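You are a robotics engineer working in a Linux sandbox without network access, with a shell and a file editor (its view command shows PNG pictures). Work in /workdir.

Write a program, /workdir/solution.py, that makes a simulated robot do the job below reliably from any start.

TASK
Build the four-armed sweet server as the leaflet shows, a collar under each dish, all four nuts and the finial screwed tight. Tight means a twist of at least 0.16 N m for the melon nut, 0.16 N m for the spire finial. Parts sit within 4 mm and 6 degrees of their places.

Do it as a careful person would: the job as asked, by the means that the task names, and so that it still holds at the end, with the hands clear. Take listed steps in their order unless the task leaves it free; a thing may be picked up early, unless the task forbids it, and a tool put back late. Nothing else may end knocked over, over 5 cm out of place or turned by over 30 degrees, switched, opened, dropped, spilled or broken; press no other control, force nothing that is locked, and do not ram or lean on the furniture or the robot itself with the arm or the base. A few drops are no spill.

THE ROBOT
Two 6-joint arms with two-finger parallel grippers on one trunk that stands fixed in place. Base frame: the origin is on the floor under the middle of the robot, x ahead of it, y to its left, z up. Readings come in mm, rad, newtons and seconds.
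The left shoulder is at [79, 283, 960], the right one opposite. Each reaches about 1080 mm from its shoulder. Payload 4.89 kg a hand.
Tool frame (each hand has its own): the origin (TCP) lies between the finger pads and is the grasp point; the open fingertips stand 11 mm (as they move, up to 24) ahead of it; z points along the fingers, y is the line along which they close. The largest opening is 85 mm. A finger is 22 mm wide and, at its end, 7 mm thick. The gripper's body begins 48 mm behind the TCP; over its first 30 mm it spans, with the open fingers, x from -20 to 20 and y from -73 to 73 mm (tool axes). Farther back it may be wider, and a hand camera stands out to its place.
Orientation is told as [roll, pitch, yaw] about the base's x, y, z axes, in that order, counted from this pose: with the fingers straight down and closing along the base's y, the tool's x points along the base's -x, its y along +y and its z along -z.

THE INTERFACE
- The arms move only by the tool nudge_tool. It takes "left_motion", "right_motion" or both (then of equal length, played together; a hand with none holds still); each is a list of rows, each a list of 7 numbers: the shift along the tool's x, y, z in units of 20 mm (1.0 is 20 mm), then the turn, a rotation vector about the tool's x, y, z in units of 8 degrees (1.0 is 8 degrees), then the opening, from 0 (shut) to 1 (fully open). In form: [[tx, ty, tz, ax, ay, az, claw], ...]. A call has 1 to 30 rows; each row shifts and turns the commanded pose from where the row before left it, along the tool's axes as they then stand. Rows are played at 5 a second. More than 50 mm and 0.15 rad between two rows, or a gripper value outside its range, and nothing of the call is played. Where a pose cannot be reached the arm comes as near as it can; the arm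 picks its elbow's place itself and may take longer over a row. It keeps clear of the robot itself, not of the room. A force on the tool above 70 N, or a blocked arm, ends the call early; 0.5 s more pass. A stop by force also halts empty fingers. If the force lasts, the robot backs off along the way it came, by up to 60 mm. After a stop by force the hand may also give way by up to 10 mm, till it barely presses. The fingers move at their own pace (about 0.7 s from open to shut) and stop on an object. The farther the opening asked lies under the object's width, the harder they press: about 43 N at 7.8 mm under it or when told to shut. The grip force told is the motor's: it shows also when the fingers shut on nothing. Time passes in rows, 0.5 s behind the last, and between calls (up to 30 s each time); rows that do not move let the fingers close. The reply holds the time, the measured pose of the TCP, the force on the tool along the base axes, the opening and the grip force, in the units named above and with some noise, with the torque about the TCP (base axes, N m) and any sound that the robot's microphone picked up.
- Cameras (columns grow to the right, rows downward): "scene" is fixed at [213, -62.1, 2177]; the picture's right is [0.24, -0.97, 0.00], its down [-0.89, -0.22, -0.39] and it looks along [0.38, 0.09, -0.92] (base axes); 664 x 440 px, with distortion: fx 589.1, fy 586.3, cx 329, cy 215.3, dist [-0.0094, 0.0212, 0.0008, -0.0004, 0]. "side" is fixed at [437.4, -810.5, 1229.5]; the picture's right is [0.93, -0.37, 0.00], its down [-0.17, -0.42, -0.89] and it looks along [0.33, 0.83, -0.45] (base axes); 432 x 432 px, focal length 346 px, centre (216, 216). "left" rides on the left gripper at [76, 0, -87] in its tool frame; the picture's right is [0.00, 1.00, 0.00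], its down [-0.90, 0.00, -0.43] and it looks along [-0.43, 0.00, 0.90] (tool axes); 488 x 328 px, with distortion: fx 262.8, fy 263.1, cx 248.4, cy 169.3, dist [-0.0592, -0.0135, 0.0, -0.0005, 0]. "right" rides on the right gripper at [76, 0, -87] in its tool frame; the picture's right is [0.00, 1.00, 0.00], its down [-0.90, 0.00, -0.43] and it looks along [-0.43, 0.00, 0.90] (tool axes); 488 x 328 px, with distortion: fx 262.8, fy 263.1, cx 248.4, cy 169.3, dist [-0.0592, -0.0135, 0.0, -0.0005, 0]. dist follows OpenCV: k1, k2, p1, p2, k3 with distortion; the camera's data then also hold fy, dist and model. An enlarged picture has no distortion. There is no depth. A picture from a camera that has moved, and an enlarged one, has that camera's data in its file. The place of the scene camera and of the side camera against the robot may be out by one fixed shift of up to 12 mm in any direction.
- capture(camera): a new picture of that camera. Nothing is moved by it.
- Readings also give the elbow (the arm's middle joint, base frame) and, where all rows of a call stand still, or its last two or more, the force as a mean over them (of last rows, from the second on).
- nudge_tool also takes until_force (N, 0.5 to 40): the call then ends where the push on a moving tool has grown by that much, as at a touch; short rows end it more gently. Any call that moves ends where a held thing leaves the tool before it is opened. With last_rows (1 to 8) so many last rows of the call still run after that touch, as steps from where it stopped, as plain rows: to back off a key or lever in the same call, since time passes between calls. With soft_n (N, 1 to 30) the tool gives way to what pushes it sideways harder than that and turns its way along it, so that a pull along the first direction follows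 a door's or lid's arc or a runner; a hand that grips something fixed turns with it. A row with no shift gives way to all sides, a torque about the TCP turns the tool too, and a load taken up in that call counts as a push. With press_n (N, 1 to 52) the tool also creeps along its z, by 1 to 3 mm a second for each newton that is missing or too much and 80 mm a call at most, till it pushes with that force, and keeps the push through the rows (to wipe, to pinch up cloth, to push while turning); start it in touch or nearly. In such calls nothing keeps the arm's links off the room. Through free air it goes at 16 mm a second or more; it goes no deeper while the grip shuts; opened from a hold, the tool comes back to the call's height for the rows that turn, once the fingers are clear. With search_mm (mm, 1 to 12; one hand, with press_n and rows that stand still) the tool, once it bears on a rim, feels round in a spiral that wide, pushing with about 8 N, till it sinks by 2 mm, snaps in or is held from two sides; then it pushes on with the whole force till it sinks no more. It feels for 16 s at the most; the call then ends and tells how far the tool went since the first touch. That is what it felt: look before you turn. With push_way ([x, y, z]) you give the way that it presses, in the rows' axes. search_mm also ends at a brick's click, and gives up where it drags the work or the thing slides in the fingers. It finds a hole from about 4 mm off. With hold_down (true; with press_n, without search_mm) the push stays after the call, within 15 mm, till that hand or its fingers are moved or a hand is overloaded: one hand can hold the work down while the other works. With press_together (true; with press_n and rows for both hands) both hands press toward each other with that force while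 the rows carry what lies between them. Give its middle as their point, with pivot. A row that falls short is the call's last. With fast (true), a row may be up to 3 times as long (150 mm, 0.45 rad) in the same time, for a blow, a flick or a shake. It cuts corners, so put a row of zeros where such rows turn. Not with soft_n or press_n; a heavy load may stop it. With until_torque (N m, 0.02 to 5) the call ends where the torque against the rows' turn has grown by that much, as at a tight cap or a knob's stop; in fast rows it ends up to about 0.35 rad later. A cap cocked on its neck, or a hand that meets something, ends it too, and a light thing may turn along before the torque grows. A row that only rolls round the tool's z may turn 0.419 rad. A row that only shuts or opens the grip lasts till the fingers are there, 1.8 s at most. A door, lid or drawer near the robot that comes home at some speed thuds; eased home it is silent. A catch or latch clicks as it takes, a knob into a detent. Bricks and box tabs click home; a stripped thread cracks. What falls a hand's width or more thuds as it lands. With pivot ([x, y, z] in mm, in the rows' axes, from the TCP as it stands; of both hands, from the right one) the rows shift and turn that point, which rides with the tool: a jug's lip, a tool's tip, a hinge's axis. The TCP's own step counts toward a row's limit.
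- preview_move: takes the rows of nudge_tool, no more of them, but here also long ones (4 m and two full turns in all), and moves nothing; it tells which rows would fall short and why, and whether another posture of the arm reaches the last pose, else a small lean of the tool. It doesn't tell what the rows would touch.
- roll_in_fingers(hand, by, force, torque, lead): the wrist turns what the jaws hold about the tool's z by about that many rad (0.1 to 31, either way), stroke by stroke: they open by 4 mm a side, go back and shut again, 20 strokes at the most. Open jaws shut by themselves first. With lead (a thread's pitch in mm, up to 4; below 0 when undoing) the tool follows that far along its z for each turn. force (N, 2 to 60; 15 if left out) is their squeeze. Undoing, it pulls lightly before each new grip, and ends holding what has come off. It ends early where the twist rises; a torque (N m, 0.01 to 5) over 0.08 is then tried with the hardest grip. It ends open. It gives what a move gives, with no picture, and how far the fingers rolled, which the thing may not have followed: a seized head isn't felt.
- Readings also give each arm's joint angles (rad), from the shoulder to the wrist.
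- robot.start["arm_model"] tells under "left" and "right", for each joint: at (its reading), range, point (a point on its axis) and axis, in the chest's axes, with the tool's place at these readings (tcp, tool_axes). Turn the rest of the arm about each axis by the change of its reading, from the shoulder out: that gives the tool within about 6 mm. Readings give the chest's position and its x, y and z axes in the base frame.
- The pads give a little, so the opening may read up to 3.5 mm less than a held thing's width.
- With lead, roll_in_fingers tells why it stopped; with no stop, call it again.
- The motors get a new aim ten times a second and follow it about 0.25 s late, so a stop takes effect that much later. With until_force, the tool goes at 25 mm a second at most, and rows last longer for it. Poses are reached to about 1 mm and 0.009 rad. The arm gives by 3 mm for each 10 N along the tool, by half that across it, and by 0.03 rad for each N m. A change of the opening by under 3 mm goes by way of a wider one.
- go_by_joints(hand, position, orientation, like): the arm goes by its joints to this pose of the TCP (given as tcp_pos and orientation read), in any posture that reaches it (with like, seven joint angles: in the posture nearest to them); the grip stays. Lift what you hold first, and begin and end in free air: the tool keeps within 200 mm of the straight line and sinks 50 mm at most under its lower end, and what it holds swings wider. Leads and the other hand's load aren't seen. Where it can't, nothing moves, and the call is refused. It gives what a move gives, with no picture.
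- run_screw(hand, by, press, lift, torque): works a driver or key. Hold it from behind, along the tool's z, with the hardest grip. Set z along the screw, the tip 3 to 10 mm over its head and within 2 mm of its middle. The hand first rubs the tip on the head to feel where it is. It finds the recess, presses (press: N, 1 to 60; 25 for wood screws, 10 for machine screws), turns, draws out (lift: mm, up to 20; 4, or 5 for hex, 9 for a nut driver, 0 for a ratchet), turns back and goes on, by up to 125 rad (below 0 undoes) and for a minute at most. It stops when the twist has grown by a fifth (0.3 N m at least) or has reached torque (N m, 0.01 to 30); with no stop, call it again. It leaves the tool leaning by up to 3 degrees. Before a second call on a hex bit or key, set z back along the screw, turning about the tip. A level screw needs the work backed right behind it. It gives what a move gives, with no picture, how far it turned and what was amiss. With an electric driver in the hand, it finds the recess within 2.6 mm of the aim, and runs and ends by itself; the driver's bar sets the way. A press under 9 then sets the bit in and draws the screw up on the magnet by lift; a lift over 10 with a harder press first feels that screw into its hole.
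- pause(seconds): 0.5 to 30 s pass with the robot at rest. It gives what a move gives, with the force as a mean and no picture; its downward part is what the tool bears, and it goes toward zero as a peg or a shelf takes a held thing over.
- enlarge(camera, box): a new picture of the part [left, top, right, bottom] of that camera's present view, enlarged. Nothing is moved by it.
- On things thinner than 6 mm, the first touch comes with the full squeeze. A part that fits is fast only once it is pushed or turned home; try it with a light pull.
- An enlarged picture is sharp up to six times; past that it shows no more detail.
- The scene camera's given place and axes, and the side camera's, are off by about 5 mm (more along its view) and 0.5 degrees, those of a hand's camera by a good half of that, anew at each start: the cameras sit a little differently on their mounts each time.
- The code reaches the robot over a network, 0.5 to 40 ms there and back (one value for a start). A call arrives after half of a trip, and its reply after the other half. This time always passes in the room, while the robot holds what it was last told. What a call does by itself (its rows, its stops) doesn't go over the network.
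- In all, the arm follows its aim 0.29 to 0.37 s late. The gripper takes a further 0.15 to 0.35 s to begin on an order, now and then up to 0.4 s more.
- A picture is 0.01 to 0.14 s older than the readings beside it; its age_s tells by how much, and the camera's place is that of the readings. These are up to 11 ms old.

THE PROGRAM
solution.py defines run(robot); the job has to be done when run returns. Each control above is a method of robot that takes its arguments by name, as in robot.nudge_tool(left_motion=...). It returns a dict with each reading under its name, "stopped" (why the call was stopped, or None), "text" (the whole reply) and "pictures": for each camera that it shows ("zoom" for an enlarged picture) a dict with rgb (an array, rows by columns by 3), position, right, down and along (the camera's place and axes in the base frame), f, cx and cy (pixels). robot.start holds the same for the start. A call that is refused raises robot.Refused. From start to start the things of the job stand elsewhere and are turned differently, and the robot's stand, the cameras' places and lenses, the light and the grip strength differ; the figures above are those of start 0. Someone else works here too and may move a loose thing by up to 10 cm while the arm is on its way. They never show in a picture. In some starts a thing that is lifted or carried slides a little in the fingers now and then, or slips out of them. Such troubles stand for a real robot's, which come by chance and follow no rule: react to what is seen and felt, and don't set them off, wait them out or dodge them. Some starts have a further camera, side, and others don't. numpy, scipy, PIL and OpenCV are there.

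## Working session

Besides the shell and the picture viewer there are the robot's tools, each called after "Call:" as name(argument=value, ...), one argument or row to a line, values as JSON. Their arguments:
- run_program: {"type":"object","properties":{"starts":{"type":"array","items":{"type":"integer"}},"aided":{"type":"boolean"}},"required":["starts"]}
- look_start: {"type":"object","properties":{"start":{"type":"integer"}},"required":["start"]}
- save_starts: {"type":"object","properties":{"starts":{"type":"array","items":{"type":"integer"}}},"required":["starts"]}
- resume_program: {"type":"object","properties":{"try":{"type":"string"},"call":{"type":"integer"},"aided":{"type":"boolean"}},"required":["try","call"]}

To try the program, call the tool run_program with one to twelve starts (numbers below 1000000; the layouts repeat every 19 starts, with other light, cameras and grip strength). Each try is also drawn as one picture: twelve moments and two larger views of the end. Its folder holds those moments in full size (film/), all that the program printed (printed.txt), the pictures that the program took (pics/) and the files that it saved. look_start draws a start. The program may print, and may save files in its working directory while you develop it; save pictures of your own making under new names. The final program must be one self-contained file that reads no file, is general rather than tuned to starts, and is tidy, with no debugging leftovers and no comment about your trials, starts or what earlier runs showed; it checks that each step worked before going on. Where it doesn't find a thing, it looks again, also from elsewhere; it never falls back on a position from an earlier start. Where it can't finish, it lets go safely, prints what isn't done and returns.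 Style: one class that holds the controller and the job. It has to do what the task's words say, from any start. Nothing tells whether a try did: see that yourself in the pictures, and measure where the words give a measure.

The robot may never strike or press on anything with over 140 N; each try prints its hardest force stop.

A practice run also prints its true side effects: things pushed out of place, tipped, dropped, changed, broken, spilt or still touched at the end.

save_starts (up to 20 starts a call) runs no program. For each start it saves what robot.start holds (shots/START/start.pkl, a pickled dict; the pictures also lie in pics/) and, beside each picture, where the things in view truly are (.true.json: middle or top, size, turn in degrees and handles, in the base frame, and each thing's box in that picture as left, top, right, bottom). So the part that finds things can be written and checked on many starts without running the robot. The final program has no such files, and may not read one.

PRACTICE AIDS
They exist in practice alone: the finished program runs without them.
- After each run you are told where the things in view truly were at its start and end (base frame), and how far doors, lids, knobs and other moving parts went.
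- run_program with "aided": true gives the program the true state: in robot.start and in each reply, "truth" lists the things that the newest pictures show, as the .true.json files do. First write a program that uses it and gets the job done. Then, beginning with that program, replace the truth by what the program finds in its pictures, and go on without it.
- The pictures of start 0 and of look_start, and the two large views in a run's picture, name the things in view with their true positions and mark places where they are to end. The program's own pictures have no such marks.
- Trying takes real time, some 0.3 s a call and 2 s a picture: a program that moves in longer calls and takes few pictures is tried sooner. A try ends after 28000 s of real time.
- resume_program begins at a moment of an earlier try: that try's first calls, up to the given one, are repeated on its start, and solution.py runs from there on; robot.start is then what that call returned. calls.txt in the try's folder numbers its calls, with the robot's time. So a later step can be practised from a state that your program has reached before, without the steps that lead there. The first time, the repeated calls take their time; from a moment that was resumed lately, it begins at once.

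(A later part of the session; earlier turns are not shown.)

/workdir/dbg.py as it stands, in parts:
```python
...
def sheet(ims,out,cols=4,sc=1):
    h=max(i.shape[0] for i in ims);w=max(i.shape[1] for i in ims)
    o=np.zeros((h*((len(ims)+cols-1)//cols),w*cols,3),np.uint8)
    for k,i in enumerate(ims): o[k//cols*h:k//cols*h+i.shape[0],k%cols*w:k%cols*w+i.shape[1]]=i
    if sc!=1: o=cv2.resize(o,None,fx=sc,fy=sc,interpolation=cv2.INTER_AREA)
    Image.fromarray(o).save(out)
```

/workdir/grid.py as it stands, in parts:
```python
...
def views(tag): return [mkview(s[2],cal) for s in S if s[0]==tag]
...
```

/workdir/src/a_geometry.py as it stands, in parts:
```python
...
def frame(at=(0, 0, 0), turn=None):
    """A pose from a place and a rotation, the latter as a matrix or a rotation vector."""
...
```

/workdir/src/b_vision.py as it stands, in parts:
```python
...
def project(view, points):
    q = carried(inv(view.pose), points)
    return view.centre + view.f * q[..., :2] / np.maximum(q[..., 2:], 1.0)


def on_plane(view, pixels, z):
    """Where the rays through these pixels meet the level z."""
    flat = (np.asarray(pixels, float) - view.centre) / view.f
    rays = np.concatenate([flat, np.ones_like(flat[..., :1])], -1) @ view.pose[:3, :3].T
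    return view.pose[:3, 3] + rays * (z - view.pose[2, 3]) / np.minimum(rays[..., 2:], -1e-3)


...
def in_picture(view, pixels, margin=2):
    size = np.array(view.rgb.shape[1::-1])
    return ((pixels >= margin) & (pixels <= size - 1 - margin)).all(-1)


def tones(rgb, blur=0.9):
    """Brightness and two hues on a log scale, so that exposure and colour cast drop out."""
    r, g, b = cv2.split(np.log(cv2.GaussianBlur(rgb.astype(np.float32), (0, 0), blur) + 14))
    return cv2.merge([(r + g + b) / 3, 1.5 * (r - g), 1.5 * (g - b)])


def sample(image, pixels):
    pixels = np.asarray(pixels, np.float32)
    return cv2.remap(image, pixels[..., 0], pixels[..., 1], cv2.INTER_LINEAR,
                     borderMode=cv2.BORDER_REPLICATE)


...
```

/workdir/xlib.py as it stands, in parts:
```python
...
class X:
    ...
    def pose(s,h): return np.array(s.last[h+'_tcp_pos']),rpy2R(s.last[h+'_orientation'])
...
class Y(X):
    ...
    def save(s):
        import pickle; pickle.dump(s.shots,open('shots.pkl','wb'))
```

```bash
cd /workdir && python - <<'E'
import pickle,numpy as np
from scipy.spatial.transform import Rotation as R
np.set_printoptions(precision=2,suppress=True,linewidth=200)
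for z in pickle.load(open('runs/008_start0/shots.pkl','rb'))[:8]:
    p,T=z[3];c=z[2]
    print(z[1],T.T@(c['position']-p),(T.T@c['along'])*1000,(T.T@c['right'])*1000)
for s in (0,1,5):
  d=pickle.load(open(f'shots/{s}/start.pkl','rb'))
  for h in('left','right'):
    c=d['pictures'][h];H=R.from_euler('xyz',d[h+'_orientation']).as_matrix()
    print(s,h,H.T@(np.array(c['position'])-d[h+'_tcp_pos']),H.T@c['along']*1000,H.T@c['right']*1000,c['f'],c['cx'],c['cy'],c['dist'])
E
head -c 600 runs/008_start0/calls.txt; grep -n "true\|Truth" -r runs/008_start0/printed.txt | head -3
```

```text
right [ 76.38   0.67 -86.38] [-429.64   -0.61  903.  ] [  -0.55 1000.01    0.44]
1 1.9 s go_by_joints
2 4.5 s go_by_joints
3 6.4 s go_by_joints
4 6.4 s enlarge
5 9.8 s go_by_joints
6 11.4 s nudge_tool
7 11.4 s enlarge
8 13.6 s nudge_tool
9 13.7 s enlarge
10 15.7 s nudge_tool
11 15.7 s enlarge
12 17.7 s nudge_tool
13 17.7 s enlarge
14 17.7 s enlarge
15 19.7 s go_by_joints
16 22.2 s go_by_joints
17 24.2 s nudge_tool
18 26.2 s nudge_tool
19 26.2 s enlarge
20 27.7 s nudge_tool
21 29.4 s nudge_tool
22 31.2 s nudge_tool
23 31.2 s enlarge
24 32.5 s nudge_tool
25 34.4 s nudge_tool
26 36.4 s nudge_tool
27 36.4 s enlarge
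28 37.9 s nudge_tool
29 40.3 s nudge_tool
30 41.7 s nudge_toolTraceback (most recent call last):
  File "<stdin>", line 6, in <module>
TypeError: 'NoneType' object is not subscriptable
```

```bash
cd /workdir && python - <<'E'
import pickle,numpy as np
from scipy.spatial.transform import Rotation as R
np.set_printoptions(precision=2,suppress=True,linewidth=200)
for z in pickle.load(open('runs/006_start0/shots.pkl','rb'))[:12]:
    if z[3] is None: continue
    p,T=z[3];c=z[2]
    print(z[1],T.T@(c['position']-p),(T.T@c['along'])*1000,(T.T@c['right'])*1000)
for s in (0,1,5):
  d=pickle.load(open(f'shots/{s}/start.pkl','rb'))
  for h in('left','right'):
    c=d['pictures'][h];H=R.from_euler('xyz',d[h+'_orientation']).as_matrix()
    print(s,h,H.T@(np.array(c['position'])-d[h+'_tcp_pos']),H.T@c['along']*1000,H.T@c['right']*1000,c['f'],c['cx'],c['cy'],c['dist'])
E
cat cal1.py; cat kin.py
```

```text
right [ 76.66   0.52 -86.31] [-430.36   -0.04  902.65] [  -0.6  1000.01   -0.21]
right [ 76.7    0.45 -86.3 ] [-429.79   -0.36  902.92] [   0.1  1000.02    0.4 ]
right [ 76.77   0.12 -86.05] [-429.99   -0.1   902.75] [   1.61 1000.01    0.8 ]
right [ 76.67   0.3  -86.74] [-429.21   -0.6   903.22] [  -0.07 1000.02    0.64]
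right [ 76.16   0.42 -86.7 ] [-428.68    0.8   903.43] [   0.28 1000.02   -0.6 ]
right [ 75.77   0.11 -86.78] [-430.62    0.24  902.46] [   0.79 1000.01   -0.  ]
right [ 75.64  -0.06 -86.68] [-430.52    0.23  902.56] [   0.59 1000.05   -0.  ]
right [ 75.64  -0.18 -86.7 ] [-431.23    0.86  902.21] [   0.43 1000.08   -0.73]
right [ 76.37   0.38 -86.68] [-429.29    1.3   903.17] [  -0.13 1000.01   -1.5 ]
right [ 76.51  -0.06 -86.6 ] [-430.48   -1.22  902.6 ] [  1.04 999.99   1.9 ]
right [ 76.45   0.45 -86.4 ] [-430.04    0.08  902.83] [ -0.08 999.95  -0.17]
right [ 76.49   0.28 -86.79] [-428.97   -0.69  903.29] [  -0.55 1000.      0.39]
0 left [-75.8  -1.5  86.7] [ 429.4   -0.8 -903.1] [   0.5 1000.    -0.6] 262.8 248.4 169.3 [-0.06 -0.01  0.   -0.    0.  ]
0 right [-76.8   -0.08  86.6 ] [ 430.5    -0.44 -902.5 ] [  -1.4 1000.    -1.2] 262.8 248.4 169.3 [-0.06 -0.01  0.   -0.    0.  ]
1 left [-77.7   0.5  86.6] [ 429.6   -0.4 -903. ] [   0.6 1000.    -0.1] 262.8 248.4 169.3 [-0.06 -0.01  0.   -0.    0.  ]
1 right [-75.93   0.25  86.75] [ 429.29    1.31 -903.26] [  -0.11 1000.      1.3 ] 262.8 248.4 169.3 [-0.06 -0.01  0.   -0.    0.  ]
5 left [-74.7  -0.9  86.5] [ 430.7    0.1 -902.5] [   0.1 1000.     0.2] 262.8 248.4 169.3 [-0.06 -0.01  0.   -0.    0.  ]
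5 right [-77.2  -0.1  86.1] [ 430.7   -0.1 -902.5] [   0.1 1000.    -0.1] 262.8 248.4 169.3 [-0.06 -0.01  0.   -0.    0.  ]
import pickle
from vis0 import *
np.set_printoptions(precision=3,suppress=True,linewidth=200)
S=[s for f in('004','006') for s in pickle.load(open(f'runs/{f}_start0/shots.pkl','rb')) if s[0]=='collar']
Fs=[feat(s[2]['rgb']) for s in S]
x=np.r_[np.load('cal0.npy'),724.3,0.1,750,14.3,3.6]
def model(x):
    a,b=circ(x[6:9],x[9]),circ(x[6:9],x[10],30)
    return np.r_[a[0],b[0]],np.r_[a[1],b[1]]
for reach in (25,14,8,4,3,3):
    obs=[]
    for s,F in zip(S,Fs):
        uv,n=pn(mkview(s[2],x[:6]),*model(x)); d,g=edges(F,uv,n,reach); obs.append((uv+n*d[:,None],n,g))
    def res(x): return np.concatenate([((proj(mkview(s[2],x[:6]),model(x)[0])-o[0])*o[1]).sum(1) for s,o in zip(S,obs)])
    r=least_squares(res,x,loss='cauchy',f_scale=reach/5,x_scale='jac'); x=r.x
print(x,np.median(np.abs(r.fun)))
for s,o in zip(S,obs):
    v=mkview(s[2],x[:6]); e=((proj(v,model(x)[0])-o[0])*o[1]).sum(1)
    A=np.c_[o[1],np.ones(len(e))][:90];k=least_squares(lambda k:A@k-e[:90],np.zeros(3),loss='cauchy',f_scale=.5).x
    print(np.round(k*np.linalg.norm(v.C-x[6:9])/v.f,2),end=' ')
np.save('cal1.npy',x[:6])
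import numpy as np
from scipy.spatial.transform import Rotation as Rot
def rv(v): return Rot.from_rotvec(v).as_matrix()
J=[0,1,3,4,5,6]
def fk(m,q,jac=False):
    R=np.eye(3);t=np.array([0,0,960.]);ax=[];pt=[]
    for j,a in zip(J,q):
        u=np.array(m['axis'][j]);u=u/np.linalg.norm(u);p=np.array(m['point'][j])
        ax.append(R@u);pt.append(R@p+t)
        Q=rv(u*(a-m['at'][j])); t=t+R@(p-Q@p); R=R@Q
    P=R@np.array(m['tcp'])+t; T=R@Rot.from_matrix(np.array(m['tool_axes']).T).as_matrix()
    if jac: return P,T,np.array([np.r_[np.cross(a,P-p),a] for a,p in zip(ax,pt)]).T
    return P,T
def ik(m,p,R,q):
    q=np.array(q,float)
    for i in range(20):
        P,T,Jm=fk(m,q,True)
        e=np.r_[p-P,Rot.from_matrix(R@T.T).as_rotvec()]
        q+=np.linalg.solve(Jm,e)
    return q
```

```bash
cd /workdir && cat > solution.py <<'E'
import sys; sys.path.insert(0,'/workdir')
from xlib import *
import pickle
def run(robot):
    out={'scene':[],'hand':[]}
    last=dict(robot.start)
    def go(h,p,o):
        r=robot.go_by_joints(hand=h,position=list(p),orientation=list(o),like=list(last[h+'_joint angles'])); last.update(r)
    go('left',(400,520,1020),(0,0,0)); go('right',(400,-520,1020),(0,0,0))
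    c=robot.start['pictures']['scene']
    R=np.array([c['right'],c['down'],c['along']])
    g=np.array([[x,y,740] for x in range(520,1200,20) for y in range(-800,760,20)])
    q=(g-c['position'])@R.T; uv=q[:,:2]/q[:,2:]*c['f']+[c['cx'],c['cy']]
    cells={(int(u//166),int(v//110)) for u,v in uv if 0<=u<664 and 0<=v<440}
    out['full']=robot.capture(camera='scene')['pictures']['scene']
    for i,j in sorted(cells):
        out['scene'].append(robot.enlarge(camera='scene',box=[i*166,j*110,i*166+166,j*110+110])['pictures']['zoom'])
    for h,ys in(('left',(420,130)),('right',(-150,-480))):
        for y in ys:
            go(h,(730,y,1080),(0,0,0)); robot.pause(seconds=0.5)
            r=robot.enlarge(camera=h,box=[0,0,488,328]); z=r['pictures']['zoom']
            out['hand'].append((h,z,r.get(h+'_tcp_pos'),r.get(h+'_orientation')))
        go(h,(400,520 if h=='left' else -520,1020),(0,0,0))
    pickle.dump(out,open('survey.pkl','wb'))
E
```

```text
(no output)
```

Call:
run_program(
  starts=[0],
)

```text
start 0: the program ran to its end; ended at 22 s after 30 calls; force stops 0; side effects: none; picture: runs/009_start0/film.png
truly, at the start (base frame, mm): sweet server base middle [910.0, 14.0, 825.0], turned -93.0 degrees; scroll arm middle [1014.0, -152.0, 764.0], turned 8.0 degrees; leaf collar middle [779.0, 239.0, 745.0], turned 106.0 degrees; small sweet dish middle [690.0, 115.0, 750.0], turned 83.0 degrees; scroll arm middle [596.0, 132.0, 764.0], turned 96.0 degrees; leaf collar middle [637.0, 388.0, 745.0], turned -149.0 degrees; small sweet dish middle [805.0, 565.0, 750.0], turned -139.0 degrees; scroll arm middle [1038.0, -339.0, 764.0], turned 29.0 degrees; leaf collar middle [768.0, 364.0, 745.0], turned 22.0 degrees; small sweet dish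 middle [668.0, 276.0, 750.0], turned -32.0 degrees; scroll arm middle [600.0, -111.0, 764.0], turned 104.0 degrees; leaf collar middle [857.0, 250.0, 745.0], turned -41.0 degrees; small sweet dish middle [963.0, 487.0, 750.0], turned -86.0 degrees; flanged column middle [793.0, -5.0, 777.0], turned 94.0 degrees; leaf collar middle [725.0, 0.0, 745.0], turned -163.0 degrees; large sweet dish middle [697.0, -349.0, 750.0], turned 3.0 degrees
truly, at the end (base frame, mm): sweet server base middle [910.0, 14.0, 825.0], turned -93.0 degrees; scroll arm middle [1014.0, -152.0, 764.0], turned 8.0 degrees; leaf collar middle [779.0, 239.0, 745.0], turned 106.0 degrees; small sweet dish middle [690.0, 115.0, 750.0], turned 83.0 degrees; scroll arm middle [596.0, 132.0, 764.0], turned 96.0 degrees; leaf collar middle [637.0, 388.0, 745.0], turned -149.0 degrees; small sweet dish middle [805.0, 565.0, 750.0], turned -139.0 degrees; scroll arm middle [1038.0, -339.0, 764.0], turned 29.0 degrees; leaf collar middle [768.0, 364.0, 745.0], turned 22.0 degrees; small sweet dish middle [668.0, 276.0, 750.0], turned -32.0 degrees; scroll arm middle [600.0, -111.0, 764.0], turned 104.0 degrees; leaf collar middle [857.0, 250.0, 745.0], turned -41.0 degrees; small sweet dish middle [963.0, 487.0, 750.0], turned -86.0 degrees; flanged column middle [793.0, -5.0, 777.0], turned 94.0 degrees; leaf collar middle [725.0, 0.0, 745.0], turned -163.0 degrees; large sweet dish middle [697.0, -349.0, 750.0], turned 3.0 degrees
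```

```bash
cd /workdir && ls runs/009_start0 runs/009_start0/pics | head -50 | tr '\n' ' ' && python - <<'E'
import pickle,numpy as np,cv2
from PIL import Image
from scipy.spatial.transform import Rotation as R
np.set_printoptions(precision=2,suppress=True,linewidth=200)
d=pickle.load(open('runs/009_start0/survey.pkl','rb'))
for h,c,p,o in d['hand']:
    H=R.from_euler('xyz',o).as_matrix()
    print(h,H.T@(np.array(c['position'])-p),H.T@c['along']*1000,c['f'],c['cx'],c['cy'])
T=d['scene'];print([(t['f'],t['cx'],t['cy']) for t in T][:5],len(T))
cx=max(t['cx'] for t in T);cy=max(t['cy'] for t in T)
im=np.zeros((1900,2800,3),np.uint8)
for t in T:
    u,v=int(round(cx-t['cx'])),int(round(cy-t['cy']));im[v:v+440,u:u+664]=t['rgb']
Image.fromarray(im[:1400]).resize((1800,900)).save('pics/a.png')
E
```

```text
runs/009_start0: calls.txt film film.png pics printed.txt solution.py survey.pkl  runs/009_start0/pics: 000_left.json 000_left.png 000_right.json 000_right.png 000_scene.json 000_scene.png 000_side.json 000_side.png 003_scene.json 003_scene.png 004_zoom.json 004_zoom.png 005_zoom.json 005_zoom.png 006_zoom.json 006_zoom.png 007_zoom.json 007_zoom.png 008_zoom.json 008_zoom.png 009_zoom.json 009_zoom.png 010_zoom.json 010_zoom.png 011_zoom.json 011_zoom.png 012_zoom.json 012_zoom.png 013_zoom.json 013_zoom.png 014_zoom.json 014_zoom.png 015_zoom.json 015_zoom.png 016_zoom.json 016_zoom.png 019_zoom.json 019_zoom.png 023_zoom.json 023_zoom.png Traceback (most recent call last):
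  File "<stdin>", line 7, in <module>
  File "scipy/spatial/transform/_rotation.pyx", line 1428, in scipy.spatial.transform._rotation.Rotation.from_euler
  File "scipy/spatial/transform/_rotation.pyx", line 541, in scipy.spatial.transform._rotation._format_angles
ValueError: Expected `angles` to be at most 2-dimensional with width equal to number of axes specified, got () for shape
```

View /workdir/pics/a.png

```text
The path /workdir/pics/a.png does not exist. Please provide a valid path.
```

```bash
cd /workdir && cat runs/009_start0/pics/019_zoom.json | head -c 700; echo; python - <<'E'
import pickle,numpy as np,cv2
from PIL import Image
np.set_printoptions(precision=2,suppress=True,linewidth=200)
d=pickle.load(open('runs/009_start0/survey.pkl','rb'))
for h,c,p,o in d['hand']: print(h,c['position'],np.array(c['along'])*1000,c['f'],c['cx'],c['cy'])
T=d['scene'];print([(t['f'],t['cx'],t['cy']) for t in T][:5],len(T))
cx=max(t['cx'] for t in T);cy=max(t['cy'] for t in T)
im=np.zeros((1900,2800,3),np.uint8)
for t in T:
    u,v=int(round(cx-t['cx'])),int(round(cy-t['cy']));im[v:v+440,u:u+664]=t['rgb']
Image.fromarray(im[:1400]).resize((1800,900)).save('pics/a.png')
E
```

```text
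{"position": [654.3, 419.0, 1166.4], "right": [0.0001, 1.0, -0.0006], "down": [0.9029, 0.0002, 0.4297], "along": [0.4297, -0.0006, -0.9029], "f": 224.9, "cx": 249.7, "cy": 170.1, "age_s": 0.071}
left [ 654.3  419.  1166.4] [ 429.7   -0.6 -902.9] 224.9 249.7 170.1
left [ 655.   129.5 1166.3] [ 429.7   -0.7 -903. ] 224.9 249.7 170.1
right [ 653.6 -150.5 1166.6] [ 430.2    0.1 -902.7] 224.9 249.7 170.1
right [ 653.7 -479.4 1166.1] [ 430.2    0.4 -902.7] 224.9 249.7 170.1
[(2343.2, 1310.9, 862.0), (2343.2, 1310.7, 421.8), (2346.7, 1312.0, -18.5), (2341.4, 650.2, 861.3), (2344.9, 650.5, 421.8)] 13Traceback (most recent call last):
  File "<stdin>", line 10, in <module>
ValueError: could not broadcast input array from shape (441,664,3) into shape (440,664,3)
```

View /workdir/pics/a.png

```text
The path /workdir/pics/a.png does not exist. Please provide a valid path.
```

```bash
cd /workdir && cat > t_mos.py <<'E'
from dbg import *
import sys
def raw(z):
    R=Rotation.from_matrix(np.array([z['right'],z['down'],z['along']]).T).as_matrix()
    return Record(pose=frame(z['position'],R),f=z['f'],centre=np.array([z['cx'],z['cy']]),rgb=z['rgb'])
def mosaic(views,xs=(480,1260),ys=(-860,800),table=740,scale=1.2):
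    eye=views[0].pose[:3,3]
    size=(int((ys[1]-ys[0])*scale),int((xs[1]-xs[0])*scale))
    top=Record(pose=frame(eye,np.c_[-Y,-X,-Z]),f=scale*(eye[2]-table),centre=scale*np.array([ys[1]-eye[1],xs[1]-eye[0]]))
    grid=on_plane(top,np.dstack(np.meshgrid(*map(np.arange,size))),table)
    top.rgb=np.zeros((*size[::-1],3),np.uint8);top.hidden=np.ones(size[::-1],np.uint8)
    for v in views:
        px=project(v,grid); m=in_picture(v,px,-1.5)
        top.rgb[m]=sample(v.rgb,px)[m]; top.hidden[m]=0
    top.tones=tones(top.rgb)
    return top
if __name__=='__main__':
    d=pickle.load(open('runs/009_start0/survey.pkl','rb'))
    v=mosaic([raw(t) for t in d['scene']])
    Image.fromarray(v.rgb).save('pics/a.png')
    sheet([h[1]['rgb'] for h in d['hand']],'pics/b.png',4)
E
python t_mos.py
```

```text
(no output)
```

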